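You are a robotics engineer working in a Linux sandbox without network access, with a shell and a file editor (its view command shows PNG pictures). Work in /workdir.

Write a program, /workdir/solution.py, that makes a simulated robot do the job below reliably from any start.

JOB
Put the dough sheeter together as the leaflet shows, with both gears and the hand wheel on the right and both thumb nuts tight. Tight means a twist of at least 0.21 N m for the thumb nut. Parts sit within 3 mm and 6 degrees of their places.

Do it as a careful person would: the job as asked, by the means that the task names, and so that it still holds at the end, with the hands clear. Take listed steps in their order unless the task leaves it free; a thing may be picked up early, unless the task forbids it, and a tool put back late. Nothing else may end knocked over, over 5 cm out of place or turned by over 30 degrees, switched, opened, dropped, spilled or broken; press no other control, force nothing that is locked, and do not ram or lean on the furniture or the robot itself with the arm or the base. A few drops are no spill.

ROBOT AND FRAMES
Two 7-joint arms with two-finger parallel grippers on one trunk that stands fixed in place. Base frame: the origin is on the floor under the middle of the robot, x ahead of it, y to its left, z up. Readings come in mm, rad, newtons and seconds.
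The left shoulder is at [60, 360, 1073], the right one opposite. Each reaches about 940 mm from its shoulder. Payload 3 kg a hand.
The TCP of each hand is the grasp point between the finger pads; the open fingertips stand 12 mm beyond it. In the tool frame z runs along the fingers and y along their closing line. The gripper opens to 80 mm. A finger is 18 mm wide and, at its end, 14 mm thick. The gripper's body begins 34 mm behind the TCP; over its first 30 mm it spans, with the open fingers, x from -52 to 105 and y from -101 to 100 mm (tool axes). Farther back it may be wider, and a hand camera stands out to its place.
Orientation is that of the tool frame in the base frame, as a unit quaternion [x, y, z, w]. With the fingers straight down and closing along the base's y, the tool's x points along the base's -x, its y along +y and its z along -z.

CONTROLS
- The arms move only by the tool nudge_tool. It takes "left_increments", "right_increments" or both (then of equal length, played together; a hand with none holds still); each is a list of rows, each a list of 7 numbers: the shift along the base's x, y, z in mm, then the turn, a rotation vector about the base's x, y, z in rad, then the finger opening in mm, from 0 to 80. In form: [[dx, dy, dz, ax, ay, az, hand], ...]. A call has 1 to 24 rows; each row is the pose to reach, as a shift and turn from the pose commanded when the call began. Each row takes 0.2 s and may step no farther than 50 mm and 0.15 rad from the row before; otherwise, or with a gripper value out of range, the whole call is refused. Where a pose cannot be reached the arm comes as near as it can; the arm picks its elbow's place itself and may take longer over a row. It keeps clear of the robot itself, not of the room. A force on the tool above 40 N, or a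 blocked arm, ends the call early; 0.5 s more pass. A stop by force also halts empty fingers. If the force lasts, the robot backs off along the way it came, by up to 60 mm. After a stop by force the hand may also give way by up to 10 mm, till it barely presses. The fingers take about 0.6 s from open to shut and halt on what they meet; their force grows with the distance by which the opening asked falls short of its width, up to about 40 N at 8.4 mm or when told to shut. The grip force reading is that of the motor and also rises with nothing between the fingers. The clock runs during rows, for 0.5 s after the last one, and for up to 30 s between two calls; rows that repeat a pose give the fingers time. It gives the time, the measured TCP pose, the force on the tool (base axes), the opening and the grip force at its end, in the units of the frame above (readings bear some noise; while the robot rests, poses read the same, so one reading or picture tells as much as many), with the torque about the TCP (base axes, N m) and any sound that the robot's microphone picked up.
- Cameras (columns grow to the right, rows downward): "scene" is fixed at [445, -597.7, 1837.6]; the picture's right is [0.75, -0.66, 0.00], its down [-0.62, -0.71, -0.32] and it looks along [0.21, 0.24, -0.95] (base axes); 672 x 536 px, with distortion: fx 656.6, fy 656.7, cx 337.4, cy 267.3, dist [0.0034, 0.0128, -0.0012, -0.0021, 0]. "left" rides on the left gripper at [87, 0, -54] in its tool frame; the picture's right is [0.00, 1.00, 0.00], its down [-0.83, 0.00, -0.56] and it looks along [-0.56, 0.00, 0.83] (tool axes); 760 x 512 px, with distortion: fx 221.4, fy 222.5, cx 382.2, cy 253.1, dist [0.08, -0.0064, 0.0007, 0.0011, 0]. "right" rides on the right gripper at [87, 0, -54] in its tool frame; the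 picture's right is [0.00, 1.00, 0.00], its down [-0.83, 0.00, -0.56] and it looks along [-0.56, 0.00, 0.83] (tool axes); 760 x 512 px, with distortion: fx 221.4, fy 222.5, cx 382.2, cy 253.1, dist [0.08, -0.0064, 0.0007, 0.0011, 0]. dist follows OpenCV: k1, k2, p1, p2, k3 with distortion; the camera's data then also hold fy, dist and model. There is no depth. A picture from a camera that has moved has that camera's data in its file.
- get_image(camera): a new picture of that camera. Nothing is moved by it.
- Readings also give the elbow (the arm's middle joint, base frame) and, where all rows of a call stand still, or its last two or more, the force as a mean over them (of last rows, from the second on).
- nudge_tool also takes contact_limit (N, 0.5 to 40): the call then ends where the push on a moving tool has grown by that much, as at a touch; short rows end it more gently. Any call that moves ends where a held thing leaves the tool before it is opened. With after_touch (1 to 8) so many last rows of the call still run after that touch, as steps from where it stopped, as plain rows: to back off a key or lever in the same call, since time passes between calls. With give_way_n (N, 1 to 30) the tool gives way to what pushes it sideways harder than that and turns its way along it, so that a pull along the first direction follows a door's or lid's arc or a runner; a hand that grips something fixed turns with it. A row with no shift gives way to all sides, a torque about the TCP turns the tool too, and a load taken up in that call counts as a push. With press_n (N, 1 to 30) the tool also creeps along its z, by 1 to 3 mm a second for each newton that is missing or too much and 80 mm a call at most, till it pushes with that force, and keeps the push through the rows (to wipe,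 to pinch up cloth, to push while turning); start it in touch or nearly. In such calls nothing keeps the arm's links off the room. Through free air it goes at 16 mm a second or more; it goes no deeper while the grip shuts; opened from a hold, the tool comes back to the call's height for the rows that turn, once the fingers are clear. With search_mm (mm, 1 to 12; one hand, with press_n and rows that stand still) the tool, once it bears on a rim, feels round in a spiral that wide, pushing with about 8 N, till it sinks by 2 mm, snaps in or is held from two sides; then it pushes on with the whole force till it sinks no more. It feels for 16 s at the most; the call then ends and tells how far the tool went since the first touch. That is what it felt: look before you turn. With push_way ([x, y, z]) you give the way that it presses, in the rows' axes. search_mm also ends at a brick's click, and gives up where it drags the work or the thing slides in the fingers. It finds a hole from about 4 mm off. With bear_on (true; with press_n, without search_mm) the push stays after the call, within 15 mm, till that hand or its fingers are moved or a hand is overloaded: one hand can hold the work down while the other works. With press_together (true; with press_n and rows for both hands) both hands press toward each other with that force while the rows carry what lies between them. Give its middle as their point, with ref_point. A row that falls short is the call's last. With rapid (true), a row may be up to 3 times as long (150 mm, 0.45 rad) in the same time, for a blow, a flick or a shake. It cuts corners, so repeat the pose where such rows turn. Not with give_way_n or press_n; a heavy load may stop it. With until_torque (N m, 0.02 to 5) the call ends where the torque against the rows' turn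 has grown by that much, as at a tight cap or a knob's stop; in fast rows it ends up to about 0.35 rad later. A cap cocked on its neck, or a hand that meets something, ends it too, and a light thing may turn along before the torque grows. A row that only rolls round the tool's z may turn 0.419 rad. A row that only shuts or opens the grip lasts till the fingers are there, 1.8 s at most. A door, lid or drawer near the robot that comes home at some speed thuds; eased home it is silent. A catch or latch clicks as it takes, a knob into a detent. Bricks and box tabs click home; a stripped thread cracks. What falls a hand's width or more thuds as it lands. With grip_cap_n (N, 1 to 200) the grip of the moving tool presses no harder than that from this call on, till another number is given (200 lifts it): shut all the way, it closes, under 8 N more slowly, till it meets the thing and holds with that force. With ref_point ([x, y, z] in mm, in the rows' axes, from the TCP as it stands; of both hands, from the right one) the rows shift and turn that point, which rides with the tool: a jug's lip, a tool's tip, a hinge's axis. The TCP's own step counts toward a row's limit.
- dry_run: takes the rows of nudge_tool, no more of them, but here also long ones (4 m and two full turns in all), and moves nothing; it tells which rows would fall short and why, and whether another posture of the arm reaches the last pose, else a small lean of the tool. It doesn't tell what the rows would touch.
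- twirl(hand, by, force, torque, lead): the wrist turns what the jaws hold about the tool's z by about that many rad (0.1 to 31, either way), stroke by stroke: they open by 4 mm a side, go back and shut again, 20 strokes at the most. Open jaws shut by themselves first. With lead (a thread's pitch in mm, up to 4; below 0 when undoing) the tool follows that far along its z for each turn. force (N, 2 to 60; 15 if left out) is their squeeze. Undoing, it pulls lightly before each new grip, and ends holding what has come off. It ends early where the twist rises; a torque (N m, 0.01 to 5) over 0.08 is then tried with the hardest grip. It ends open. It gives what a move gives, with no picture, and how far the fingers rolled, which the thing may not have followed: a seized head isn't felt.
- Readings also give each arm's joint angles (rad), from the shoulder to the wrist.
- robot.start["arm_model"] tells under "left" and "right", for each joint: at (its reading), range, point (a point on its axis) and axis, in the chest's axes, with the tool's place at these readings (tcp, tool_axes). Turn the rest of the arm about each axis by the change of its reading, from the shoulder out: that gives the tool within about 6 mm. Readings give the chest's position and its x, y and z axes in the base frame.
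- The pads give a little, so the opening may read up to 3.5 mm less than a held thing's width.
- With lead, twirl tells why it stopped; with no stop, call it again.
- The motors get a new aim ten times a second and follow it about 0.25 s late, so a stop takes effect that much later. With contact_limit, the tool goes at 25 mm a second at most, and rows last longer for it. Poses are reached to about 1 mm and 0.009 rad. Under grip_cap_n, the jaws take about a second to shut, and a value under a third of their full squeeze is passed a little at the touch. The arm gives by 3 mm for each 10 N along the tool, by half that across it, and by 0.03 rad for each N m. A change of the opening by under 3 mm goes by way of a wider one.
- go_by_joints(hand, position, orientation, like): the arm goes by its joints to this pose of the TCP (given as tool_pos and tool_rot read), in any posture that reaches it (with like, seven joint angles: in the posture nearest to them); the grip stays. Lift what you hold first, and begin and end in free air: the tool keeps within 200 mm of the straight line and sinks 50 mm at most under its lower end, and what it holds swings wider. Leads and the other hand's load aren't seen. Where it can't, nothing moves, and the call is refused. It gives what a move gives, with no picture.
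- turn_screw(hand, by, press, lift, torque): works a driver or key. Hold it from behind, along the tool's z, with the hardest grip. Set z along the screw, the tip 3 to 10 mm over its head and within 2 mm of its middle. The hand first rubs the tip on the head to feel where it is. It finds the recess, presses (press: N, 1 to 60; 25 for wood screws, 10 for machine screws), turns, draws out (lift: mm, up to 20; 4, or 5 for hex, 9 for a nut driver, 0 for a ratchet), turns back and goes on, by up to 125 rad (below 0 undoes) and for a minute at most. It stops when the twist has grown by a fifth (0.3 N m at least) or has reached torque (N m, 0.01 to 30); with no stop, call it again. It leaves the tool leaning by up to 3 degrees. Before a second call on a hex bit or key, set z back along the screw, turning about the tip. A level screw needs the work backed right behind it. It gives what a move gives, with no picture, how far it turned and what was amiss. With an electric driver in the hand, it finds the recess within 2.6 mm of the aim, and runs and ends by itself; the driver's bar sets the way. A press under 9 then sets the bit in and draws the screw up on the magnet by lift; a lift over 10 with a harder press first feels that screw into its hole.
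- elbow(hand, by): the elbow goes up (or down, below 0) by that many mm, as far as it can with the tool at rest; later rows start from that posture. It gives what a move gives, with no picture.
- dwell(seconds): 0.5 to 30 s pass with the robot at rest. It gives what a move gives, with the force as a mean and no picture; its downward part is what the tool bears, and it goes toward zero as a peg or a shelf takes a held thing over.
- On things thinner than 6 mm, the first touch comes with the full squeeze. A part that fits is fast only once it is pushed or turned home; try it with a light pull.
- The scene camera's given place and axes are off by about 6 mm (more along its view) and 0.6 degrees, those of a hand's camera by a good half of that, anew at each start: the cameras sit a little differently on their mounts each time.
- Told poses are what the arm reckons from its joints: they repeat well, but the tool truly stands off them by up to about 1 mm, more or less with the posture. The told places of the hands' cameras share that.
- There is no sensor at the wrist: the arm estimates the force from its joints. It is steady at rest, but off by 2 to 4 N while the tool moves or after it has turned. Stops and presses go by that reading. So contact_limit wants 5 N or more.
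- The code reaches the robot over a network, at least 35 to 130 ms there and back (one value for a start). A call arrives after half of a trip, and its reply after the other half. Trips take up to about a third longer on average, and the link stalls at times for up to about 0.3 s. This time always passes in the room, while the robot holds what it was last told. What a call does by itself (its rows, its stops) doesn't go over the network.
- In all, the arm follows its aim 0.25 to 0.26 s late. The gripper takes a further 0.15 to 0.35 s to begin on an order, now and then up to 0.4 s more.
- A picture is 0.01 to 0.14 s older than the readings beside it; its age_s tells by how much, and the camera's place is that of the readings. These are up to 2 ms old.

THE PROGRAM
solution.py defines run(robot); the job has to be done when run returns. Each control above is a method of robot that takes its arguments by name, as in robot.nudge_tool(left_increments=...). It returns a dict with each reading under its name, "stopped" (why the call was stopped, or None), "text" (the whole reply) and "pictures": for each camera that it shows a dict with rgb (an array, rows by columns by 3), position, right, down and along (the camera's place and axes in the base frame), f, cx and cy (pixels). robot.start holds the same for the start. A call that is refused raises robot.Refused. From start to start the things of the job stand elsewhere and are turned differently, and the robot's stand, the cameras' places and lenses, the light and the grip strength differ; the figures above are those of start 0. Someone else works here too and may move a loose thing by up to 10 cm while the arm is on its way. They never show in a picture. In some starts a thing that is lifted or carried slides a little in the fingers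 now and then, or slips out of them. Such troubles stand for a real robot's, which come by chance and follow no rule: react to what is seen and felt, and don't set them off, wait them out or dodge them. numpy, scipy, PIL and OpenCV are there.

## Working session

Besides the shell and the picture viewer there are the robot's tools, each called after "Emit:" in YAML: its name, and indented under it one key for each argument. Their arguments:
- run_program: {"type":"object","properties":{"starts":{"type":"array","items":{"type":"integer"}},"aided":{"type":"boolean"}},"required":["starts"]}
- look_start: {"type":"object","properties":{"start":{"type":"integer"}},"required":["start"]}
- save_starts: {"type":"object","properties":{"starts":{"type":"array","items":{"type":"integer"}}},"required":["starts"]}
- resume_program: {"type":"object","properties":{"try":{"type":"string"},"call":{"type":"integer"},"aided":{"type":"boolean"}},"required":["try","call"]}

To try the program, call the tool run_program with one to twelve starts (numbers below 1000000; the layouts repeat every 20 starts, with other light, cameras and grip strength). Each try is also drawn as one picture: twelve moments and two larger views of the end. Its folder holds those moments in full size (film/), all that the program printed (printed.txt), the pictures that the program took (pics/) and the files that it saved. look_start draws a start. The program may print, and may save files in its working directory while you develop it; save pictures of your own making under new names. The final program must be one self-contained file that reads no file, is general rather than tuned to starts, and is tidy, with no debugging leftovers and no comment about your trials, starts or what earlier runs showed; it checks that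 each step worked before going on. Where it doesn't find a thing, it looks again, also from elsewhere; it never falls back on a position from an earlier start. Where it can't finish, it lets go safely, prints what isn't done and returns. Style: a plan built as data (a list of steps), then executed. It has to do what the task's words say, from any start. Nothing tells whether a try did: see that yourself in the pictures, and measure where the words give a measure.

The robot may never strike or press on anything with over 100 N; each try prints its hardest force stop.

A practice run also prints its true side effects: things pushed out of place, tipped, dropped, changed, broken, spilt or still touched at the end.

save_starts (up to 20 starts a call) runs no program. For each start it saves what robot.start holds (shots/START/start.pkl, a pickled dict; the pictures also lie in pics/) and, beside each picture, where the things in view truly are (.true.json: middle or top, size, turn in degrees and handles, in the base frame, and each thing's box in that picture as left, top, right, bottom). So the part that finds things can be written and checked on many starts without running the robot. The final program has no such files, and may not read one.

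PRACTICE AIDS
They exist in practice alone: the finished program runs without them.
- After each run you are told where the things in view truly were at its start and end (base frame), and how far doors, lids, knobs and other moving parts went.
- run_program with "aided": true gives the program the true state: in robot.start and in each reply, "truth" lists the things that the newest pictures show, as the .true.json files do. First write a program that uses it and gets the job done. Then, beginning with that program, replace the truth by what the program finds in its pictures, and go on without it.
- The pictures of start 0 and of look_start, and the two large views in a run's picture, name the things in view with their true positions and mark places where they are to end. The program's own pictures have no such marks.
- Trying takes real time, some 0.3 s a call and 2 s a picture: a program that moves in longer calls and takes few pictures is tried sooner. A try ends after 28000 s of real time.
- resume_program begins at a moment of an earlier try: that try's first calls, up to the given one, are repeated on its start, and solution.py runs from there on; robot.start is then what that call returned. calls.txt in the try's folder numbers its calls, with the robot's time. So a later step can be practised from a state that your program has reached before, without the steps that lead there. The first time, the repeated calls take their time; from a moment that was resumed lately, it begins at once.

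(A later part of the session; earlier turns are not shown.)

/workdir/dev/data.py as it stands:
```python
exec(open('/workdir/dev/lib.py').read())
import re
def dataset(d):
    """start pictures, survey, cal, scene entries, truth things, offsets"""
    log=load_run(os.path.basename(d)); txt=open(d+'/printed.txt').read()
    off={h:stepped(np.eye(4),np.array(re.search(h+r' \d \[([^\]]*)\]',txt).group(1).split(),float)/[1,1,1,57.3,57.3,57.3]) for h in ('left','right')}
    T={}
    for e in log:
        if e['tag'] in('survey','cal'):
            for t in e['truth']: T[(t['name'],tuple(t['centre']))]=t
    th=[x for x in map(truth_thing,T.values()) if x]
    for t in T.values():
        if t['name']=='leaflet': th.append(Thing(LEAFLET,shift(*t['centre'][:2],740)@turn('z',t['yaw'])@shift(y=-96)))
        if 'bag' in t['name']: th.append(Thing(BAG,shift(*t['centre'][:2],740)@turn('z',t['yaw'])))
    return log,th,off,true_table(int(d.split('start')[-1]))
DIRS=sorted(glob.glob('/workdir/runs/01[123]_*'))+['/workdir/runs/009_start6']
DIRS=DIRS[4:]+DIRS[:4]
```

```bash
cd /workdir && cat src/50_room.py src/60_plan.py
```

```text
# ---------------------------------------------------------------- free space

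def slab(name, xs, ys, top):
    shape = Shape(name, None, 400)
    shape.block(xs, ys, (0, top))
    return Thing(shape, np.eye(4))


def hand(tool, opening, load=None):
    return gripper(tool, opening) + [Thing(WRIST, tool)] + ([load.moved(tool)] if load else [])


def lowest(things):
    return min(thing.skin()[:, 2].min() for thing in things)


def raised(tool, load, floor=TABLE_Z + STUD_TOP + 20):
    """The pose straight above at which hand and load pass over all that is on the table."""
    return shift(z=max(0, floor - lowest(hand(tool, 80, load)))) @ tool


def folded(angles, share):
    """The posture with the hand drawn that much toward the shoulder."""
    angles = angles.copy()
    angles[[1, 3, 5]] += share * (np.array([-0.4, 2.65, 0.9]) - angles[[1, 3, 5]])
    return angles


class Room:
    """The table with what stands on and beside it, and the two arms."""

    def __init__(self, arms, table):
        self.arms, self.things = arms, []
        self.set_table(table)

    def set_table(self, table):
        self.table = table
        beside = (table.front - 25, table.back + 200)
        self.furniture = [slab("wall", (-600, table.back), (table.right - 300, table.right - 20), 2000),
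                          slab("cabinet", beside, (table.left + 10, table.left + 500), 940),
                          slab("hutch", beside, (table.left + 55, table.left + 500), 2000)]
        self.parked = {arm: arm.linkage.solve(self.parking(arm)) for arm in self.arms}

    def holding(self, things):
        """The same room with other things in it."""
        room = copy.copy(self)
        room.things = things
        return room

    def all(self, *shapes):
        return [thing for thing in self.things if thing.shape in shapes]

    def others(self, *known):
        return [thing for thing in self.things if thing not in known]

    def other_arm(self, arm):
        return self.arms[1 - self.arms.index(arm)]

    def space(self, movers, *ignored):
        """The least gap between the movers and all else."""
        return min(mover.distance(thing) for mover in movers for thing in self.others(*ignored) + self.furniture)

    def has_room(self, arm, angles, other_angles, apart):
        """Whether the arm in this posture keeps clear of the room and of the other arm."""
        balls, knuckles = arm.linkage.balls(angles)
        other = np.concatenate(self.other_arm(arm).linkage.balls(other_angles))
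        least = BALL_RADIUS + 3
        near = [thing for thing in self.things if length(balls - thing.centre()).min() < thing.shape.radius + least]
        return (all(piece.shape.distance(balls, least) >= least for piece in self.furniture)
                and all(cdist(balls, thing.skin()).min() >= least for thing in near)
                and cdist(np.concatenate([balls, knuckles]), other).min() > 2 * BALL_RADIUS + apart)

    def reaches(self, arm, tool, load=None):
        """Whether the arm can come straight down to this pose while the other one is parked."""
        angles, rise = None, raised(tool, load)[2, 3] - tool[2, 3]
        for share in (0, 0.33, 0.66, 1):
            angles = arm.linkage.solve(shift(z=share * rise) @ tool, angles)
            if angles is None or not self.has_room(arm, angles, self.parked[self.other_arm(arm)], 55):
                return False
        return True

    def can_swing(self, arm, first, last):
        """Whether the way is free when the joints turn evenly from one posture to the other."""
        postures = np.linspace(first, last, int(abs(last - first).max() / 0.06) + 2)[1:-1]
        return all(self.space(hand(arm.linkage.forward(angles)[0], arm.opening, arm.load)) > 6
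                   and self.has_room(arm, angles, self.other_arm(arm).angles, 25) for angles in postures)

    def routes(self, arm, goal):
        """Free ways from above the hand to above the goal, each as its first pose and its postures."""
        for extra, drawn_in in itertools.product((0, 50, 110, 170), (0, 0.4, 1)):
            floor = TABLE_Z + STUD_TOP + 20 + extra
            up, over = raised(arm.aim, arm.load, floor), raised(goal, arm.load, floor)
            first, last = arm.linkage.solve(up, margin=-0.1), arm.linkage.solve(over, margin=0.02)
            if first is None or last is None:
                continue
            stations = [first, folded(first, drawn_in), folded(last, drawn_in), last] if drawn_in else [first, last]
            legs = list(zip(stations, stations[1:]))
            if all(self.can_swing(arm, *leg) for leg in legs):
                yield up, [first] + [angles for a, b in legs
                                     for angles in np.linspace(a, b, int(abs(b - a)[:6].max() / 1.2) + 2)[1:]]

    def travel(self, arm, goal):
        """Takes the hand up, across and down to the goal."""
        if gap(arm.aim, goal)[1] < 3 and length((goal - arm.aim)[:2, 3]) < 12:
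            return arm.go(goal)
        for up, postures in self.routes(arm, goal):
            arm.go(up)
            if all(abs(arm.angles - angles).max() < 0.1 or arm.swing(angles) for angles in postures):
                return arm.go(goal)
        raise Trouble(f"there is no free way for the {arm.side} arm")

    def parking(self, arm):
        x, y, _ = arm.linkage.shoulder
        return shift(x + 280, np.clip(1.2 * y, self.table.right + 130, self.table.left - 90), 1180) @ DOWN

    def park(self, arm):
        if max(gap(arm.aim, self.parking(arm))) > 15:
            self.travel(arm, self.parking(arm))

    def bring(self, arm, goal):
        self.park(self.other_arm(arm))
        self.travel(arm, goal)


# ---------------------------------------------------------------- the plan

Grasp = namedtuple("Grasp", "pose width cost")
Handling = namedtuple("Handling", "grasps spare_grasps looks slide ahead", defaults=[0])
Step = namedtuple("Step", "name shape place")
Move = namedtuple("Move", "cost arm part grasp goal slide")

SLIGHT, STEEP, MIDDLE = (0, 15, -15, 30), (0, 15, -15, 30, -30, 45), [(0, 0, 0)]


def grasps(spots, tips, jaws, leans):
    """Tool poses in a part's axes.

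    Spots are (x, y, cost) and jaws are (yaw, width, cost), where yaw 0 closes along y. Tips is
    the height of the fingertips. A lean above 0 lifts the camera.
    """
    return [Grasp(shift(x, y, tips + 12 * np.cos(np.radians(lean)) + 9 * abs(np.sin(np.radians(lean))))
                  @ turn("z", yaw + flip) @ DOWN @ turn("y", lean), width, spot_cost + jaw_cost + abs(lean) / 2)
            for x, y, spot_cost in spots for yaw, width, jaw_cost in jaws for flip in (0, 180) for lean in leans]


def bearing_handling(tips, entry, slide):
    flat, skewed = [(90, 23, 0)], [(15, 41, 30), (33, 43, 25), (50, 41, 30), (70, 32, 20)]
    jaws = flat + [(0, 36, 10)] + [(side * yaw, width, cost) for side in BOTH for yaw, width, cost in skewed]
    return Handling(grasps(MIDDLE, tips, flat, SLIGHT), grasps(MIDDLE, tips, jaws, STEEP), [entry + 8], slide)


def roller_handling(balance, looks):
    def around(offsets):
        return [Grasp(turn("x", roll) @ shift(x) @ turn("z", flip) @ DOWN @ turn("y", lean) @ shift(z=-2.5), 40,
                      abs(x - balance) + (lean + abs(roll)) / 2)
                for x in offsets for flip in (0, 180) for lean in (0, 8, 16) for roll in (0, 20, -20)]
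    return Handling(around((0, 8, 17, 26)), around([balance]), looks, 0)


def lip_spots(*offsets):
    return [(side * 74.5, y, abs(y)) for side in BOTH for y in offsets]


HANDLING = {
    TRAY: Handling(grasps([(x, 0, 0) for x in (-7, 7)], 7, [(0, 58, 0)], [15]),
                   grasps([(x, 0, abs(x) / 2) for x in (0, 25, -25)], 5, [(0, 58, 0)], STEEP)
                   + grasps([(side * 73.8, 0, 30) for side in BOTH], 5, [(90, 2, 0)], STEEP), [125, 45], 4),
    BRASS: bearing_handling(7, POST_TOP - SLOT_FOOT, 52),
    WHITE: bearing_handling(28, POST_TOP - SLOT_FOOT - 18, 20),
    BLACK: bearing_handling(11, POST_TOP - SLOT_FOOT - 59, 14),
    WHEEL_ROLLER: roller_handling(15, [92, 32]),
    PLAIN_ROLLER: roller_handling(5, [50]),
    BAR: Handling(grasps(MIDDLE, 2, [(90, 22, 0)], SLIGHT),
                  grasps([(0, y, abs(y) / 2) for y in (0, 25, -25)], 2,
                         [(90, 22, 0), (60, 38, 60), (120, 38, 60), (35, 64, 90), (145, 64, 90)], STEEP), [37], 2),
    NUT: Handling(grasps(MIDDLE, 3, [(yaw, 30, 0) for yaw in range(0, 180, 30)], [0]),
                  grasps(MIDDLE, 2, [(yaw, 30, 0) for yaw in range(0, 180, 30)], STEEP), [27], 0),
    PLATE: Handling(grasps(lip_spots(0, 15, -15), 7.5, [(90, 3, 0)], SLIGHT),
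                    grasps(lip_spots(0, 20, -20), 6, [(90, 3, 0)], STEEP), [30, 20], 0, 25),
}

PLAN = [
    Step("flour tray", TRAY, (0, SLOT_Y, BASE_TOP)),
    Step("left brass bearing", BRASS, (-WALL_X, SLOT_Y, SLOT_FOOT)),
    Step("right brass bearing", BRASS, (WALL_X, SLOT_Y, SLOT_FOOT)),
    Step("wheel roller", WHEEL_ROLLER, (0, SLOT_Y, SLOT_FOOT + 18)),
    Step("left white bearing", WHITE, (-WALL_X, SLOT_Y, SLOT_FOOT + 18)),
    Step("right white bearing", WHITE, (WALL_X, SLOT_Y, SLOT_FOOT + 18)),
    Step("plain roller", PLAIN_ROLLER, (0, SLOT_Y, SLOT_FOOT + 59)),
    Step("left black bearing", BLACK, (-WALL_X, SLOT_Y, SLOT_FOOT + 59)),
    Step("right black bearing", BLACK, (WALL_X, SLOT_Y, SLOT_FOOT + 59)),
    Step("left cap bar", BAR, (-WALL_X, SLOT_Y, POST_TOP)),
    Step("right cap bar", BAR, (WALL_X, SLOT_Y, POST_TOP)),
    Step("left thumb nut", NUT, (-WALL_X, STUD_Y, POST_TOP + 10)),
    Step("right thumb nut", NUT, (WALL_X, STUD_Y, POST_TOP + 10)),
    Step("feed plate", PLATE, (0, FEED_Y, FEED_TOP)),
]

PICK_PLAY, RELEASE_PLAY = 12, 5.5


def by_cost(moves):
    return sorted(moves, key=lambda move: move.cost)


def can_grasp(room, arm, part, pose, grasp, margin):
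    """Whether the arm could take the part like this if it stood at that pose."""
    tool = pose @ grasp.pose
    movers = hand(tool, grasp.width + PICK_PLAY)
    return (arm.linkage.spans(tool, 6) and lowest(movers[2:]) > TABLE_Z + 6 and room.space(movers, part) > margin
            and room.reaches(arm, tool, Thing(part.shape, inverse(grasp.pose))))


def ways_to_lift(room, part, margins=(6, 3, 1)):
    """A few moves that get the part off the table, with as much room round the hand as there is."""
    moves = by_cost(Move(grasp.cost, arm, part, grasp, None, None)
                    for grasp in HANDLING[part.shape].spare_grasps for arm in room.arms)
    for margin in margins:
        fine = (move for move in moves if can_grasp(room, move.arm, part, part.pose, move.grasp, margin))
        lifts = list(itertools.islice(fine, 6))
        if lifts:
            return lifts
    return []


def ways_to_fit(room, step):
    """The moves by which a part could come to its place, wherever it is now."""
    handling, frame, moves = HANDLING[step.shape], room.all(FRAME)[0], []
    for grasp, twin in itertools.product(handling.grasps, step.shape.twins):
        goal = shift(*step.place) @ twin
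        for slide in range(0, handling.slide + 1, 2):
            tool = frame.pose @ shift(z=slide) @ goal @ grasp.pose
            space = room.space(hand(tool, grasp.width + RELEASE_PLAY))
            if space > 1.4:
                moves += [Move(grasp.cost + slide + 3 * max(0, 4 - space), arm, None, grasp, goal, slide)
                          for arm in room.arms if arm.linkage.spans(tool, 15 + handling.ahead)
                          and room.reaches(arm, tool, Thing(step.shape, inverse(grasp.pose)))]
                break
    return by_cost(moves)


def direct_move(room, parts, fits):
    moves = [fit._replace(part=part, cost=fit.cost + gap(fit.arm.aim, part.pose)[0] / 50)
             for fit in fits for part in parts]
    return next((move for move in by_cost(moves)
                 if can_grasp(room, move.arm, move.part, move.part.pose, move.grasp, 3)), None)


def free_poses(room, part, arms, margin):
    """Poses on the table with room for the part, in reach of the arms, the nearest first."""
    table = room.table
    spots = table_grid(np.arange(table.front + 50, table.front + 440, 25),
                       np.arange(table.right + 120, table.left - 100, 25)).reshape(-1, 3)
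    for arm in arms:
        spots = spots[abs(length((spots - arm.linkage.shoulder)[:, :2]) - 550) < 250]
    for spot in spots[length(spots - part.centre()).argsort()]:
        for yaw in range(0, 180, 20):
            there = Thing(part.shape, shift(*spot) @ turn("z", yaw) @ part.shape.lies[-1])
            if there.skin()[:, 0].min() > table.front + 15 and room.space([there], part) >= margin:
                yield from (there.pose, shift(*spot) @ turn("z", yaw + 180) @ part.shape.lies[-1])


def relay_move(room, lifts, fits):
    """One of the lifts, to a spot on the table from where the part can be fitted."""
    part = lifts[0].part
    for margin in (AMPLE, 8):
        for pose in free_poses(room, part, {lifts[0].arm, fits[0].arm}, margin):
            if any(can_grasp(room, fit.arm, part, pose, fit.grasp, 0.6 * margin) for fit in fits[:4]):
                for lift in lifts:
                    if can_grasp(room, lift.arm, part, pose, lift.grasp, 0.4 * margin):
                        return lift._replace(goal=pose)
    return None


def aside_move(room, part, shunned):
    """A move that takes the part to a free spot well away from some points."""
    for lift in ways_to_lift(room, part)[:2]:
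        for pose in free_poses(room, part, [lift.arm], AMPLE):
            if (length(np.array(shunned)[:, :2] - pose[:2, 3]).min() > 160
                    and can_grasp(room, lift.arm, part, pose, lift.grasp, 12)):
                return lift._replace(goal=pose)
    return None


def resting_places(room, arm):
    """Where the held part can be set down: where it came from, or on a free spot near there."""
    part, grasp = Thing(arm.load.shape, arm.source), Grasp(inverse(arm.load.pose), arm.opening, 0)
    for pose in itertools.chain([arm.source], itertools.islice(free_poses(room, part, [arm], AMPLE), 0, None, 7)):
        if can_grasp(room, arm, part, pose, grasp, 1):
            yield pose


def clearing_move(room, step, loose):
    """A move that rescues a part which the step would hit or hem in, if there is one."""
    coming = Thing(step.shape, room.all(FRAME)[0].pose @ shift(*step.place))
    fuller = room.holding(room.things + [coming])
    for part in loose:
        if part.shape is not step.shape and length(coming.skin() - part.centre()).min() < 120 and (
                part.distance(coming) < 8 or not ways_to_lift(fuller, part, [3])):
            move = aside_move(room, part, coming.skin())
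            if move:
                return move
    return None


def next_move(room, step, loose):
    """The move that fits a part, else one that sets it down handier, else one that clears its way."""
    parts, fits = [part for part in loose if part.shape is step.shape], ways_to_fit(room, step)
    if not parts or not fits:
        raise Trouble("no arm can get to its place" if parts else "it is nowhere to be seen")
    between = (parts[0].centre() + room.all(FRAME)[0].centre()) / 2
    blockers = sorted((part for part in loose if part.shape in SMALL and part is not parts[0]),
                      key=lambda part: length(part.centre() - between))
    for count in range(len(blockers[:5]) + 1):
        emptier = room.holding(room.others(*blockers[:count]))
        parts = [part for part in parts if part in emptier.things]
        lifts = filter(None, (ways_to_lift(emptier, part) for part in parts))
        relays = filter(None, (relay_move(emptier, ways, fits) for ways in lifts))
        move = direct_move(emptier, parts, fits) or next(relays, None)
        if move and count:
            needed = move.goal if move.slide is None else move.part.pose
            move = aside_move(room, blockers[count - 1], [move.part.centre(), needed[:3, 3]])
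        if move:
            return move
    raise Trouble("no arm can take hold of it")
```

```bash
cd /workdir && cat src/70_job.py; cat dev/spy.py dev/aid3.py dev/exp_nut.py
```

```text
# ---------------------------------------------------------------- the work

HOVER, SURE, ATTEMPTS = 50, 0.55, 6
THREAD, THREAD_TURN, RUN_UP, STROKE, TWIST = 7.5, 36, 0.6, 4.4, 0.25
SEARCH_ORDER = [(WHEEL_ROLLER,), (PLAIN_ROLLER, PLATE, TRAY), (BAR,), (BRASS, WHITE, BLACK, NUT)]


class Job:
    """What is known of the room, what is still to do, and the skills that do it."""

    def __init__(self, robot):
        self.arms = [Arm(robot, "left"), Arm(robot, "right")]
        shots = robot.start["pictures"]
        self.first_pictures = [Picture(shots["scene"])] + [Picture(shots[arm.side], arm.opening) for arm in self.arms]
        self.room = Room(self.arms, find_table(self.first_pictures))
        self.troubles = (Trouble, robot.Refused)
        self.to_do, self.fitted = list(PLAN), []
        self.frame = self.sighted = None
        self.sure = SURE

    def loose(self):
        return [thing for thing in self.room.all(*HANDLING) if thing not in self.fitted]

    # ---- looking

    def look_from(self, arm, tool):
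        self.room.bring(arm, tool)
        if arm.grip < 80:
            arm.set_grip(80)
        return arm.look()

    def overview(self, aside=0):
        """Pictures of the whole table from high up, by arm."""
        table = self.room.table
        stations = [shift(max(table.front, 180) + x, table.right + y + aside, 1090) @ DOWN @ turn("y", lean)
                    @ shift(*-MOUNT[:3, 3]) for y in (190, 420, 660, 890) for x, lean in ((110, 20), (230, 0))]
        return {arm: [self.look_from(arm, tool) for tool in stations
                      if tool[1, 3] * arm.linkage.shoulder[1] >= 0 and self.room.reaches(arm, tool)]
                for arm in self.arms}

    def circle_frame(self, arm):
        """Pictures of the frame and what lies round it, from four sides."""
        toward = unit((self.frame.pose[:3, 3] - arm.linkage.shoulder) * (1, 1, 0))
        pictures = []
        for yaw, aside in ((-80, 50), (0, -50), (85, 50), (170, -50)):
            heading = np.degrees(np.arctan2(toward[1], toward[0])) - yaw * np.sign(arm.linkage.shoulder[1])
            for short in (0, 40, -40, 80, 120, 160):
                spot = apply(self.frame.pose, (aside, 0, STUD_TOP + 40)) - short * toward
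                tool = shift(*spot) @ turn("z", heading) @ DOWN
                if self.room.reaches(arm, tool) and self.room.space(hand(tool, 80)) >= AMPLE:
                    pictures.append(self.look_from(arm, tool))
                    break
        return pictures

    def find_fixtures(self, pictures, known):
        """Starts the room afresh with the known things, the frame, the leaflet and the bag."""
        chart = Chart(pictures, self.room.table, [])
        things = known or chart.find([FRAME], [], 0.4)
        if not things:
            raise Trouble("the frame is nowhere to be seen")
        for shape in (LEAFLET, BAG):
            things += chart.find([shape], things, 0.25)
        self.frame, self.room.things = things[0], things

    def find_parts(self, pictures):
        """Finds all loose parts afresh."""
        room = self.room
        room.things = room.others(*self.loose())
        chart = Chart(pictures, room.table, room.others(*room.all(REST)))
        for shapes in SEARCH_ORDER:
            room.things += chart.find([step.shape for step in self.to_do if step.shape in shapes], room.things)
        if not room.all(REST):
            room.things += chart.find_rest(room.things)

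    def get_bearings(self, aside):
        """Finds the table and all that is on it, and learns how the hands' cameras sit."""
        views = self.overview(aside)
        self.room.set_table(find_table(self.first_pictures + sum(views.values(), [])))
        self.find_fixtures(sum(views.values(), []), [])
        for arm in reversed(self.arms):
            around = self.circle_frame(arm)
            if around:
                arm.camera_offset, self.frame.pose = calibrate(self.frame, around)
            views[arm] += around
            for picture in views[arm]:
                picture.correct(arm.camera_offset)
        self.find_fixtures(sum(views.values(), []), [self.frame])
        self.find_parts(sum(views.values(), []))
        self.sighted = self.frame.pose

    def take_stock(self, aside):
        """Looks over the table again, and from round the frame too if the next part does not show."""
        pictures = sum(self.overview(aside).values(), [])
        chart = Chart(pictures, self.room.table, [])
        seen = chart.confirm(self.frame, self.fitted)
        self.move_frame(seen if seen.score > SURE else by_score([seen] + chart.find([FRAME], [], 0.3))[0])
        self.find_parts(pictures)
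        if len(self.loose()) < len(self.to_do):
            self.find_parts(pictures + sum(map(self.circle_frame, reversed(self.arms)), []))

    def move_frame(self, seen):
        for thing in self.fitted:
            thing.pose = seen.pose @ inverse(self.frame.pose) @ thing.pose
        self.frame.pose, self.frame.score = seen.pose, seen.score

    def refit_frame(self, arm, picture):
        """Follows the frame if it has shifted, and notes how it stands to the hand just now."""
        blockers = self.room.others(self.frame) + ([arm.load.moved(picture.tool)] if arm.load else [])
        seen = fit_standing(self.frame, [picture], blockers, 6, 3)
        if seen.score < self.sure:
            raise Trouble("the frame is not where it was")
        self.move_frame(seen)
        self.sighted = refine(seen, [picture], blockers, shift(*picture.eye), spans(1, 1, 0.5, 0.1, 0.1, 0.3)).pose

    def refit_part(self, part, picture, tolerance):
        """Follows a loose part, as long as it is within so many mm and degrees of where it was."""
        seen = fit_standing(part, [picture], self.room.others(part), 8 + part.shape.radius / 10,
                            min(part.shape.yaw_doubt, 20))
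        distance, angle = gap(part.pose, seen.pose)
        part.pose, part.score = seen.pose, seen.score
        if seen.score < self.sure or max(distance, angle) > tolerance:
            raise Trouble(f"the {part.shape.name} is not where it was")

    def refit_load(self, arm, picture):
        """Sees how the part sits in the fingers."""
        held, blockers, fits = arm.load.moved(picture.tool), self.room.things, []
        free = held.shape is not NUT
        for tilt in (0, 14, -14, 28, -28):
            near = held.moved(picture.tool @ turn("y", tilt) @ inverse(picture.tool))
            near = search(near, [picture], blockers, picture.tool, spans(x=6 * free, z=6, about_y=7))
            fits.append(refine(near, [picture], blockers, picture.tool, spans(2 * free, 0.2, 2, 0.7, 3, 0.5)))
            if fits[0].score > 0.7:
                break
        arm.load = by_score(fits)[0].moved(inverse(picture.tool))

    def is_in_place(self, arm, part):
        """Looks at a fitted part from one side and, failing that, from the other."""
        above = raised(arm.aim, None)
        outward = self.frame.pose[:3, 0] * np.sign(apply(inverse(self.frame.pose), above[:3, 3])[0])
        for aside in (70, -60, 0) if part.shape in SMALL else (0, -50, 50):
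            tool = shift(*aside * outward) @ above
            if self.room.reaches(arm, tool) and self.room.space(hand(tool, 80)) > 10:
                picture = self.look_from(arm, tool)
                part.score = fit_standing(part, [picture], self.room.others(part), 2, 2).score
                if part.score > SURE - 0.1:
                    return True
        return False

    # ---- handling

    def pick(self, move):
        arm, part, grasp = move.arm, move.part, move.grasp
        self.refit_part(part, self.look_from(arm, shift(z=HOVER) @ part.pose @ grasp.pose), 15)
        arm.grip = grasp.width + PICK_PLAY
        tool = part.pose @ grasp.pose
        arm.follow(straight(arm.aim, shift(z=HOVER - 5) @ tool) + [shift(z=HOVER - 5) @ tool] * 2)
        if arm.feel(tool) and gap(arm.pose, tool)[0] > 3:
            raise Trouble("the hand met something on its way down")
        self.refit_part(part, arm.look(), 6)
        arm.set_grip(0)
        if arm.opening < 0.5 or abs(arm.opening - grasp.width) > 3.5:
            raise Trouble(f"the {part.shape.name} has moved between the fingers")
        self.room.things.remove(part)
        arm.load, arm.source = Thing(part.shape, inverse(grasp.pose)), part.pose

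    def let_go(self, arm, pose):
        """Leaves the held part at that pose."""
        part, arm.load = Thing(arm.load.shape, pose), None
        self.room.things.append(part)
        arm.set_grip(arm.opening + RELEASE_PLAY)
        return part

    def withdraw(self, arm):
        """Lifts the hand out from among things; where it snags, a little to one side."""
        for x, y in ((0, 0), (0, 0), (3, 0), (-6, 0), (3, 3), (0, -6)):
            if not arm.feel(arm.aim @ shift(x, y), shift(z=30) @ arm.aim @ shift(x, y), limit=10):
                break
        arm.go(raised(arm.aim, arm.load))

    def set_down(self, arm, pose):
        self.room.travel(arm, shift(z=HOVER) @ pose @ inverse(arm.load.pose))
        self.refit_load(arm, arm.look())
        tool = pose @ inverse(arm.load.pose)
        arm.feel(shift(z=HOVER - 10) @ tool, shift(z=-1) @ tool)
        if arm.pose[2, 3] > tool[2, 3] + 8:
            raise Trouble(f"the {arm.load.shape.name} met something above the table")
        self.let_go(arm, pose)
        self.withdraw(arm)

    def tool_for(self, move, height):
        return self.sighted @ shift(z=height) @ move.goal @ inverse(move.arm.load.pose)

    def height(self, move):
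        """How far the held part is above its place."""
        return (move.arm.pose - self.tool_for(move, 0))[2, 3]

    def line_up(self, move, height, ahead=np.eye(4)):
        """Brings the held part to that height over its place, by eye."""
        arm = move.arm
        for _ in range(3):
            if arm.feel(ahead @ self.tool_for(move, height)):
                raise Trouble("it met something above its place")
            picture = arm.look()
            self.refit_load(arm, picture)
            slid, tilted = gap(arm.load.pose, inverse(move.grasp.pose))
            if arm.load.score < self.sure - 0.1 or slid > 10 or tilted > 10:
                raise Trouble("it has slid in the fingers")
            self.refit_frame(arm, picture)
            if max(gap(arm.aim, ahead @ self.tool_for(move, height))) < 3:
                break

    def lower(self, move, start):
        """Lowers the held part from that height. Returns whether it went in."""
        arm, depth = move.arm, THREAD if move.part.shape is NUT else move.slide
        enough = 7 if move.part.shape is TRAY else depth + 2.5
        arm.feel(self.tool_for(move, start - 4), self.tool_for(move, depth - 1))
        if self.height(move) > enough and move.part.shape is not TRAY:
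            arm.follow([arm.aim] * 3, press_n=8, search_mm=4, push_way=[0, 0, -1])
        if self.height(move) > enough:
            arm.go(shift(z=start - self.height(move)) @ arm.aim)
        return self.height(move) <= enough

    def insert(self, move):
        arm, handling = move.arm, HANDLING[move.part.shape]
        ahead = shift(*-handling.ahead * self.frame.pose[:3, 1])
        self.sighted = self.frame.pose
        self.room.travel(arm, ahead @ self.tool_for(move, handling.looks[0] + 25))
        for height in handling.looks[:-1]:
            self.line_up(move, height, ahead)
        try:
            for _ in range(3):
                self.line_up(move, handling.looks[-1])
                if self.lower(move, handling.looks[-1]):
                    return
            raise Trouble("it does not go in")
        except Trouble:
            arm.feel(ahead @ arm.aim)
            raise

    def stroke(self, arm):
        """Turns the nut on until its twist has risen by TWIST. Returns by how many rad."""
        arm.roll(-(STROKE + RUN_UP) / 2 - arm.roll_angle())
        arm.roll(RUN_UP)  # so that the wrist's own friction is in the reading before the fingers close
        arm.set_grip(0)
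        before, gripped = arm.roll_angle(), arm.opening > 20
        arm.roll(STROKE * gripped, until_torque=TWIST)
        arm.set_grip(40)
        if not gripped:
            raise Trouble("it is no longer on its stud")
        return arm.roll_angle() - before

    def tighten(self, arm):
        """Runs the nut down until it has stopped three strokes short."""
        arm.set_grip(40)
        arm.feel(shift(z=1 - THREAD) @ arm.aim)
        strokes = []
        while sum(strokes) < 2 * THREAD_TURN and len(strokes) < 25:
            strokes.append(self.stroke(arm))
            if sum(turned < STROKE - 0.2 for turned in strokes[-4:]) >= 3:
                return True
        return False

    def fit(self, move, step):
        """Puts the held part in its place and makes sure that it is there."""
        arm = move.arm
        self.insert(move)
        part = self.let_go(arm, self.frame.pose @ move.goal)
        if step.shape is NUT and not self.tighten(arm):
            print(f"The {step.name} was turned as hard as the fingers can, but no twist of {TWIST} N m was felt.")
        self.withdraw(arm)
        self.fitted.append(part)
        if not self.is_in_place(arm, part):
            self.take_stock(0)
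            if sum(thing.shape is step.shape for thing in self.loose()) == sum(
                    later.shape is step.shape for later in self.to_do):
                self.fitted.remove(part)
                raise Trouble("it has fallen out of its place")
            print(f"The {step.name} was felt to go in, but the pictures do not show it clearly.")

    # ---- carrying out the plan

    def free_hands(self):
        """Sets down what is held and lifts the hands clear."""
        for arm in self.arms:
            if not arm.load:
                arm.set_grip(max(arm.grip, arm.opening + RELEASE_PLAY))
            self.withdraw(arm)
            for pose in itertools.islice(resting_places(self.room, arm), 4) if arm.load else ():
                with contextlib.suppress(*self.troubles):
                    if arm.load:
                        self.set_down(arm, pose)

    def attempt(self, step):
        for _ in range(8):
            move = clearing_move(self.room, step, self.loose()) or next_move(self.room, step, self.loose())
            self.pick(move)
            if move.slide is not None:
                return self.fit(move, step)
            self.set_down(move.arm, move.goal)
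        raise Trouble("it cannot be brought within reach of its place")

    def carry_out(self, step):
        """Does one step; after a trouble, takes stock and tries again."""
        for failures in range(ATTEMPTS):
            self.sure, aside = SURE - 0.03 * failures, (0, 0, 70, -70, 35, -35)[failures]
            try:
                if failures:
                    self.free_hands()
                if self.sighted is None:
                    self.get_bearings(aside)
                elif failures:
                    self.take_stock(aside)
                self.attempt(step)
                return True
            except self.troubles as trouble:
                print(f"{step.name}: {trouble}")
        return False

    def stand_clear(self):
        with contextlib.suppress(*self.troubles):
            self.free_hands()
        for arm in self.arms:
            with contextlib.suppress(*self.troubles):
                self.room.park(arm)


def run(robot):
    job = Job(robot)
    while job.to_do and job.carry_out(job.to_do[0]):
        job.to_do.pop(0)
    job.stand_clear()
    print("Not done: " + ", ".join(step.name for step in job.to_do) if job.to_do else "All parts are fitted.")

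import pickle, time, traceback
np.set_printoptions(suppress=True,precision=2,linewidth=200)
BYNAME={s.name:s for s in (FRAME,TRAY,BAR,NUT,PLATE,BRASS,WHITE,BLACK,WHEEL_ROLLER,PLAIN_ROLLER,REST)}
def truth_thing(t):
    s=BYNAME.get(t['name'])
    c=t['centre']
    if t['name']=='leaflet': return Thing(LEAFLET,shift(*t['centre'][:2],740)@turn('z',t['yaw'])@shift(y=-96))
    if s is None: return None
    if s in (WHEEL_ROLLER,PLAIN_ROLLER):
        lie=s.lies[0] if c[2]>783 else s.lies[1]
        return Thing(s,shift(c[0],c[1],740)@turn('z',t['yaw'])@shift(-28.5 if s is WHEEL_ROLLER else -5)@lie)
    return Thing(s,shift(c[0],c[1],t['foot_top_z'][0])@turn('z',t['yaw']))
class Spy:
    def __init__(s,r): s.r=r; s.start=r.start; s.Refused=r.Refused; s.truth=[]; s.all={}; s.log=[]; s.calls=[]; s.tag='start'; s.open={'left':80,'right':80}; s.last=r.start
    def __getattr__(s,n):
        f=getattr(s.r,n)
        def g(**k):
            try: x=f(**k)
            except s.Refused as e:
                print('   REFUSED',len(s.calls),n,str(e)[:200]); s.calls.append(dict(n=n,k=k,refused=str(e),tag=s.tag)); raise
            s.calls.append(dict(n=n,k=k,tag=s.tag,x={a:b for a,b in x.items() if a not in('pictures','truth','text','arm_model')}))
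            if n=='get_image':
                s.truth=x.get('truth',[]); s.truth=s.truth['things'] if isinstance(s.truth,dict) else s.truth
                for t in s.truth: s.all[(t['name'],tuple(t['centre']))]=t
                d={a:b for a,b in x['pictures'][k['camera']].items() if a!='rgb'}
                s.log.append(dict(cam=k['camera'],tag=s.tag,truth=s.truth,opening=s.open.get(k['camera']),data=d,call=len(s.calls)))
            else:
                s.last=x
                for h in s.open: s.open[h]=x.get(h+'_opening',s.open[h])
                if n=='go_by_joints' and abs(np.array(x[k['hand']+'_joint angles'])-k['like']).max()>0.1: print('   POSTURE',len(s.calls),np.array(k['like']),x[k['hand']+'_joint angles'])
                if x.get('stopped'): print('   STOP',len(s.calls),x['stopped'].split(': ',1)[-1].split(';')[0][-40:])
                for l in x['text'].split('\n'):
                    if 'sound' in l or 'heard' in l: print('   ',len(s.calls),l[:150])
            return x
        return g
    def save(s):
        print('\n'*3000)
        pickle.dump(s.log,open('log.pkl','wb')); pickle.dump(s.calls,open('calls.pkl','wb'))
def sv(a,b): return step_between(a,b)*[1,1,1,57.3,57.3,57.3]
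T0=time.time()

_run=run
def run(robot):
    robot=Spy(robot); J=Job; G={}
    def wrap(name,pre=None,post=None):
        f=getattr(J,name)
        def g(job,*a):
            G['job']=job; v=pre and pre(job,*a)
            try: r=f(job,*a); G['r']=r; return r
            finally: post and post(job,v,*a)
        setattr(J,name,g)
    def tag(t): robot.tag=t
    def name(job): return job.to_do[0].name if job.to_do else ''
    wrap('overview',lambda j,*a:tag('survey')); wrap('circle_frame',lambda j,*a:tag('cal')); wrap('insert',lambda j,*a:tag('put '+name(j))); wrap('set_down',lambda j,*a:tag('down '+name(j)))
    wrap('is_in_place',lambda j,*a:tag('check '+name(j)),lambda j,v,arm,part:(print('  check',round(part.score,2),*[('TRUE',(apply(inverse(j.frame.pose),t['centre'])).round(1).tolist(),t['tilt']) for t in robot.truth if t['name']==part.shape.name and length(np.array(t['centre'])-part.centre())<60],round(time.time()-T0)),robot.log[-1].update(frame=j.frame.pose)))
    wrap('get_bearings',None,lambda j,v,a:(print(np.array(j.room.table)),[print(arm.side,4,sv(np.eye(4),arm.camera_offset)) for arm in j.arms]))
    wrap('find_parts',None,lambda j,v,p:print('STOCK',len(robot.log),len(j.loose()),'of',len(j.to_do),*[f'{t.shape.name[:3]} {t.pose[0,3]:.0f},{t.pose[1,3]:.0f} {t.score:.2f}'+('' if t.pose[2,2]>.9 else ' LYING') for t in j.room.others(*j.fitted)]))
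    wrap('pick',lambda j,m:(tag('pick '+name(j)),print('>',name(j),'|',m.part.shape.name,m.arm.side,m.grasp.cost,m.slide,'pic',len(robot.log),'call',len(robot.calls))))
    wrap('refit_part',lambda j,p,*a:p.pose,lambda j,v,p,*a:print('  part',sv(v,p.pose)[[0,1,5]],round(p.score,2)))
    wrap('refit_load',lambda j,arm,p:arm.load.pose,lambda j,v,arm,p:(print('  load',sv(np.eye(4),arm.load.pose@inverse(v)),round(arm.load.score,2)),robot.log[-1].update(load=(arm.load.shape.name,v,arm.load.pose))))
    wrap('refit_frame',lambda j,*a:j.frame.pose,lambda j,v,*a:(print('  frame',sv(v,j.frame.pose)[[0,1,5]],round(j.frame.score,2)),robot.log[-1].update(frame=j.frame.pose)))
    wrap('lower',None,lambda j,v,m,s:m.arm.load and print('  height',round(j.height(m),1)))
    wrap('stroke',None,lambda j,v,arm:print('  stroke',np.round(G['r'],2)))
    lk=Arm.look
    def look(arm):
        p=lk(arm); robot.log[-1].update(offset=arm.camera_offset); return p
    Arm.look=look
    try: (globals().get('extra') or (lambda r:0))(robot); _run(robot)
    except Exception: traceback.print_exc()
    robot.save()

PLAN[:]=[PLAN[9],PLAN[11]]
def extra(robot):
    tg=Job.tighten
    def probe(arm,th,close,stride=0.4,ang=2.4):
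        arm.roll(-2-arm.roll_angle()); arm.roll(0.6); t0=robot.last[arm.side+'_ft_torque'][2]
        if close: arm.set_grip(0)
        b=arm.roll_angle(); s=arm.roll(ang,stride,until_torque=th); t1=robot.last[arm.side+'_ft_torque'][2]; g=robot.last[arm.side+'_grasp_force']
        if close: arm.set_grip(40)
        return f"{th}:{round(arm.roll_angle()-b,1) if s else '-'}({t1-t0:.2f})"
    def yaw(arm):
        a=arm.aim; arm.look(); arm.aim=a; return [(t['yaw'],t['centre'][2]) for t in robot.truth if t['name']=='thumb nut' and t['centre'][2]>850]
    def tighten(job,arm):
        r=tg(job,arm); print('EXP tight',r,yaw(arm))
        print('EXP free',*[probe(arm,t,0) for t in (.1,.1,.15,.15,.2,.2,.25)])
        print('EXP grip',*[probe(arm,t,1) for t in (.2,.3,.3,.4,.5,.6,.8)],yaw(arm))
        print('EXP slow',*[probe(arm,t,1,0.1,0.65) for t in (.2,.3,.4,.5,.8)],yaw(arm))
        return r
    Job.tighten=tighten
```

```bash
cd /workdir && cat dev/lib.py dev/ed.py dev/mock.py dev/par.sh; ls runs | tail -20
```

```text
import glob,os,pickle,json,sys,time
for _f in sorted(glob.glob('/workdir/src/*.py')): exec(compile(open(_f).read(),_f,'exec'))
np.set_printoptions(suppress=True,precision=2,linewidth=200)
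def true_things(i):
    T={}
    for c in ('scene','left','right'):
        for t in json.load(open(f'/workdir/shots/{i%20}/pics/000_{c}.true.json'))['things']: T[(t['name'],tuple(t['centre']))]=t
    return list(T.values())
BYNAME={s.name:s for s in (FRAME,TRAY,BAR,NUT,PLATE,BRASS,WHITE,BLACK,WHEEL_ROLLER,PLAIN_ROLLER,REST)}
def truth_thing(t):
    s=BYNAME.get(t['name'])
    if s is None: return None
    c=t['centre']
    if s in (WHEEL_ROLLER,PLAIN_ROLLER):
        lie=s.lies[0] if c[2]>783 else s.lies[1]
        return Thing(s,shift(c[0],c[1],740)@turn('z',t['yaw'])@shift(-28.5 if s is WHEEL_ROLLER else -5)@lie)
    return Thing(s,shift(c[0],c[1],t['foot_top_z'][0])@turn('z',t['yaw']))
TABLES={0:(435,-775),1:(430,-685),2:(185,-525),3:(330,-580),4:(345,-580),5:(340,-575),6:(390,-530),7:(295,-535),8:(310,-730),9:(390,-535),10:(290,-525),11:(235,-580),12:(390,-530),13:(340,-575),14:(345,-690),15:(435,-725),16:(340,-685),17:(385,-575),18:(385,-630),19:(235,-575)}
def true_table(i):
    f,r=TABLES[i%20]; return Table(f,f+TABLE_DEPTH,r,r+TABLE_WIDTH)
def yaw_of(pose): return float(np.degrees(np.arctan2(pose[1,0],pose[0,0])))
class Fake:
    def __init__(s,i): s.start=pickle.load(open(f'/workdir/shots/{i}/start.pkl','rb'))
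def mk(i):
    r=Fake(i); arms=[Arm(r,'left'),Arm(r,'right')]; room=Room(arms,true_table(i)); room.things=[x for x in map(truth_thing,true_things(i)) if x]; return room
def why(room,movers,*ign): return sorted((round(float(m.distance(t)),1),m.shape.name,t.shape.name) for m in movers for t in room.others(*ign)+room.furniture)[:2]
def load_run(name):
    d=glob.glob(f'/workdir/runs/{name}*')[0]; log=pickle.load(open(d+'/log.pkl','rb'))
    files=[f for f in sorted(glob.glob(d+'/pics/*.png')) if not os.path.basename(f).startswith('000_')]
    assert len(files)==len(log),(len(files),len(log))
    for e,f in zip(log,files): e['file']=f
    return log
def pic(e,offset=None):
    p=Picture(dict(e['data'],rgb=cv2.imread(e['file'])[:,:,::-1]),e['opening']); o=e.get('offset') if offset is None else offset
    if o is not None: p.correct(o)
    return p
def draw(p,things,blockers=(),size=500,zoom=True,pad=12,colours=((255,255,0),(0,255,0),(255,0,255),(0,255,255))):
    uvs=[p.project(edges_in_view(t,p,[b for b in blockers if b is not t])[0]) for t in things]
    if zoom and len(uvs[0]):
        uv=uvs[0]; c=(uv.min(0)+uv.max(0))/2; k=size/2/((uv.max(0)-uv.min(0)).max()/2+pad); W=H=size
    else: c=np.array(p.rgb.shape[1::-1])/2; k=size/p.rgb.shape[1]; W=size; H=int(size*512/760) if not zoom else size
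    if p.gripper: k=-k
    A=np.array([[k,0,W/2-k*c[0]],[0,k,H/2-k*c[1]]]); im=cv2.warpAffine(np.ascontiguousarray(p.rgb[:,:,::-1]),A,(W,H),flags=cv2.INTER_CUBIC); im=(255*(im/255)**.7).astype(np.uint8)
    for j,uv in enumerate(uvs):
        for q in uv@A[:,:2].T+A[:,2]: cv2.circle(im,(int(round(q[0])),int(round(q[1]))),1 if abs(k)>2 else 0,colours[j%len(colours)],-1)
    return im
def sheet(ims,cols=3,f='/tmp/m.png'):
    ims=list(ims)
    while len(ims)%cols: ims.append(ims[0]*0)
    cv2.imwrite(f,np.vstack([np.hstack(ims[i:i+cols]) for i in range(0,len(ims),cols)]))
def calls(name,a=0,b=None):
    C=pickle.load(open(glob.glob(f'/workdir/runs/{name}*')[0]+'/calls.pkl','rb'))
    for i,c in list(enumerate(C,1))[a:b]:
        k=c['k']; x=c.get('x',{})
        if c['n']=='get_image': print(i,'image',k['camera']); continue
        h=k.get('hand') or ('left' if 'left_increments' in k else 'right'); rows=k.get(h+'_increments')
        print(i,h[0],x.get('clock'),f"{len(rows)}r {np.round(rows[-1],2).tolist()}" if rows else 'J',{a[:5]:b for a,b in k.items() if np.isscalar(b) and a!='hand'},x.get(h+'_tool_pos'),np.round(x.get(h+'_joint angles',[]),2).tolist(),'F',x.get(h+'_wrist_force'),'o',x.get(h+'_opening'),(x.get('stopped') or c.get('refused') or '').split(': ')[-1][:28])
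def load_exact(d):
    return load_run(d+'/')
import glob
def path(f): return glob.glob(f'/workdir/src/{f}*')[0]
def sub(f,a,b,n=1):
    f=path(f); s=open(f).read(); assert s.count(a)==n or (n==0 and a in s),(f,a,s.count(a)); open(f,'w').write(s.replace(a,b))
def between(f,a,b,new):
    f=path(f); s=open(f).read(); i=s.index(a); j=s.index(b,i+1) if b else len(s); open(f,'w').write(s[:i]+new+s[j:])
exec(open('/workdir/dev/data.py').read())
import traceback
class Mock:
    class Refused(Exception): pass
    def __init__(s,i):
        s.start=pickle.load(open(f'/workdir/shots/{i}/start.pkl','rb')); s.r=dict(s.start); s.L={h:Linkage(s.start,h) for h in ('left','right')}; s.T={}; s.g={}; s.calls=0; s.rows=0; s.jumps=0
        for h in s.L:
            s.T[h]=shift(*s.r[h+'_tool_pos']); s.T[h][:3,:3]=Rotation.from_quat(s.r[h+'_tool_rot']).as_matrix()
    def put(s,h,T):
        s.T[h]=T; s.r=dict(s.r); s.r[h+'_tool_pos']=T[:3,3].tolist(); s.r[h+'_tool_rot']=Rotation.from_matrix(T[:3,:3]).as_quat().tolist(); s.r['stopped']=None
        q=s.L[h].solve(T,s.r[h+'_joint angles'],margin=0)
        if q is None: print('UNREACHABLE',h,T[:3,3])
        else: s.r[h+'_joint angles']=q
    def nudge_tool(s,**k):
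        h='left' if 'left_increments' in k else 'right'; T0=s.T[h]; s.calls+=1; prev=np.zeros(6)
        for row in k[h+'_increments']:
            T=stepped(T0,np.array(row[:6])); d=step_between(s.T[h],T); s.rows+=1
            assert length(d[:3])<=50 and length(d[3:])<=0.15,d
            if length(row[3:6]-prev[3:])>0.15: s.jumps+=1
            prev=np.array(row[:6])
            s.put(h,T); s.r[h+'_opening']=row[6] or (s.r[h+'_opening']-12 if s.g.get(h) else s.r[h+'_opening']); s.g[h]=row[6]
        return s.r
    def go_by_joints(s,hand,position,orientation,like):
        T=shift(*position); T[:3,:3]=Rotation.from_quat(orientation).as_matrix(); s.r[hand+'_joint angles']=like; s.put(hand,T); return s.r
_tr=Room.travel
def travel(s,arm,g):
    try: _tr(s,arm,g)
    except Trouble:
        up,over=raised(arm.aim,arm.load),raised(g,arm.load); L=arm.linkage; a,b=L.solve(up,margin=-0.1),L.solve(over,margin=0.02); print('\nFAIL',arm.side,up[:3,3],over[:3,3],a,b,arm.angles,L.solve(g))
        if a is not None and b is not None: print([(why(s,hand(L.forward(a+t*(b-a))[0],arm.opening,arm.load))[0],s.has_room(arm,a+t*(b-a),s.other_arm(arm).angles,25)) for t in (0,.25,.5,.75,1)])
        raise
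Room.travel=travel
def layout(i):
    f=f'/tmp/layout{i}.pkl'
    if not os.path.exists(f): pickle.dump([(t.shape.name,t.pose) for t in dataset(DIRS[i])[1]],open(f,'wb'))
    N=dict(BYNAME,**{'leaflet':LEAFLET,'semolina bag':BAG}); th=[]
    for n,p in pickle.load(open(f,'rb')):
        t=Thing(N[n],p)
        if not any(o.shape is t.shape and gap(o.pose,p)[0]<9 for o in th): th.append(t)
    return th
def shuffle(th,table,seed):
    rng=np.random.default_rng(seed)
    for t in th:
        if t.shape in SMALL+(TRAY,PLATE,FRAME):
            for k in range(30):
                n=Thing(t.shape,shift(*rng.uniform(-1,1,2)*(25 if t.shape is FRAME else 70))@t.pose@turn('z',rng.uniform(-180,180))); s=n.skin()
                if s[:,0].min()>table.front+10 and s[:,1].max()<table.left-30 and s[:,1].min()>table.right+30 and all(n.distance(o)>=19 for o in th if o is not t) and min(length(n.pose[:2,3]-(60,y)) for y in (360,-360))<850: t.pose=n.pose; break
if __name__=='__main__':
  Arm.look=lambda s:None
  for i in map(int,sys.argv[1:]):
    r=Mock(i%20); print(i,end=' '); t0=time.time()
    try:
        job=Job(r); room=job.room; job.overview(); room.set_table(true_table(i))
        room.things=layout(i%20); job.frame=room.all(FRAME)[0]; job.sighted=job.frame.pose
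        if i>=20: shuffle(room.things,room.table,i)
        job.refit_part=job.refit_frame=lambda *a:None
        job.refit_load=lambda arm,p:setattr(arm.load,'score',1); job.tighten=lambda arm:True; fit_standing=lambda t,*a:Thing(t.shape,t.pose,1)
        sd=job.set_down; job.set_down=lambda arm,p:(print(arm.load.shape.name[:3],end=' '),sd(arm,p))
        step=PLAN[0]; n=[len(job.circle_frame(arm)) for arm in job.arms[::-1]]
        if n!=[4,4]: print(n,end=' ')
        for step in PLAN: job.attempt(step)
        for a in (0,70,-70): job.overview(a)
        job.stand_clear()
        print('ok',f'{time.time()-t0:.0f}s',flush=True)
    except Exception as e:
        print('FAILED',e if isinstance(e,Trouble) else traceback.format_exc()[-500:],step.name,[p.pose[:2,3] for p in job.loose() if p.shape is step.shape],f'{time.time()-t0:.0f}s',flush=True)
        pickle.dump(([(t.shape.name,t.pose,t in job.fitted) for t in room.things],PLAN.index(step)),open(f'/tmp/fail{i}.pkl','wb'))
#!/bin/bash
# par.sh script args... : splits args over two processes
export OMP_NUM_THREADS=1 OPENBLAS_NUM_THREADS=1
s=$1; shift; a=(); b=(); k=0; for x in "$@"; do ((k++%2)) && b+=($x) || a+=($x); done
python3 $s "${a[@]}" >/tmp/1 2>&1 & python3 $s "${b[@]}" >/tmp/2 2>&1; wait; cat /tmp/1 /tmp/2
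012_start23
012_start24
012_start25
012_start26
012_start27
012_start28
012_start29
013_start30
013_start31
013_start32
013_start33
013_start34
013_start35
013_start36
013_start37
013_start38
013_start39
014_start3
014_start30
014_start33
```

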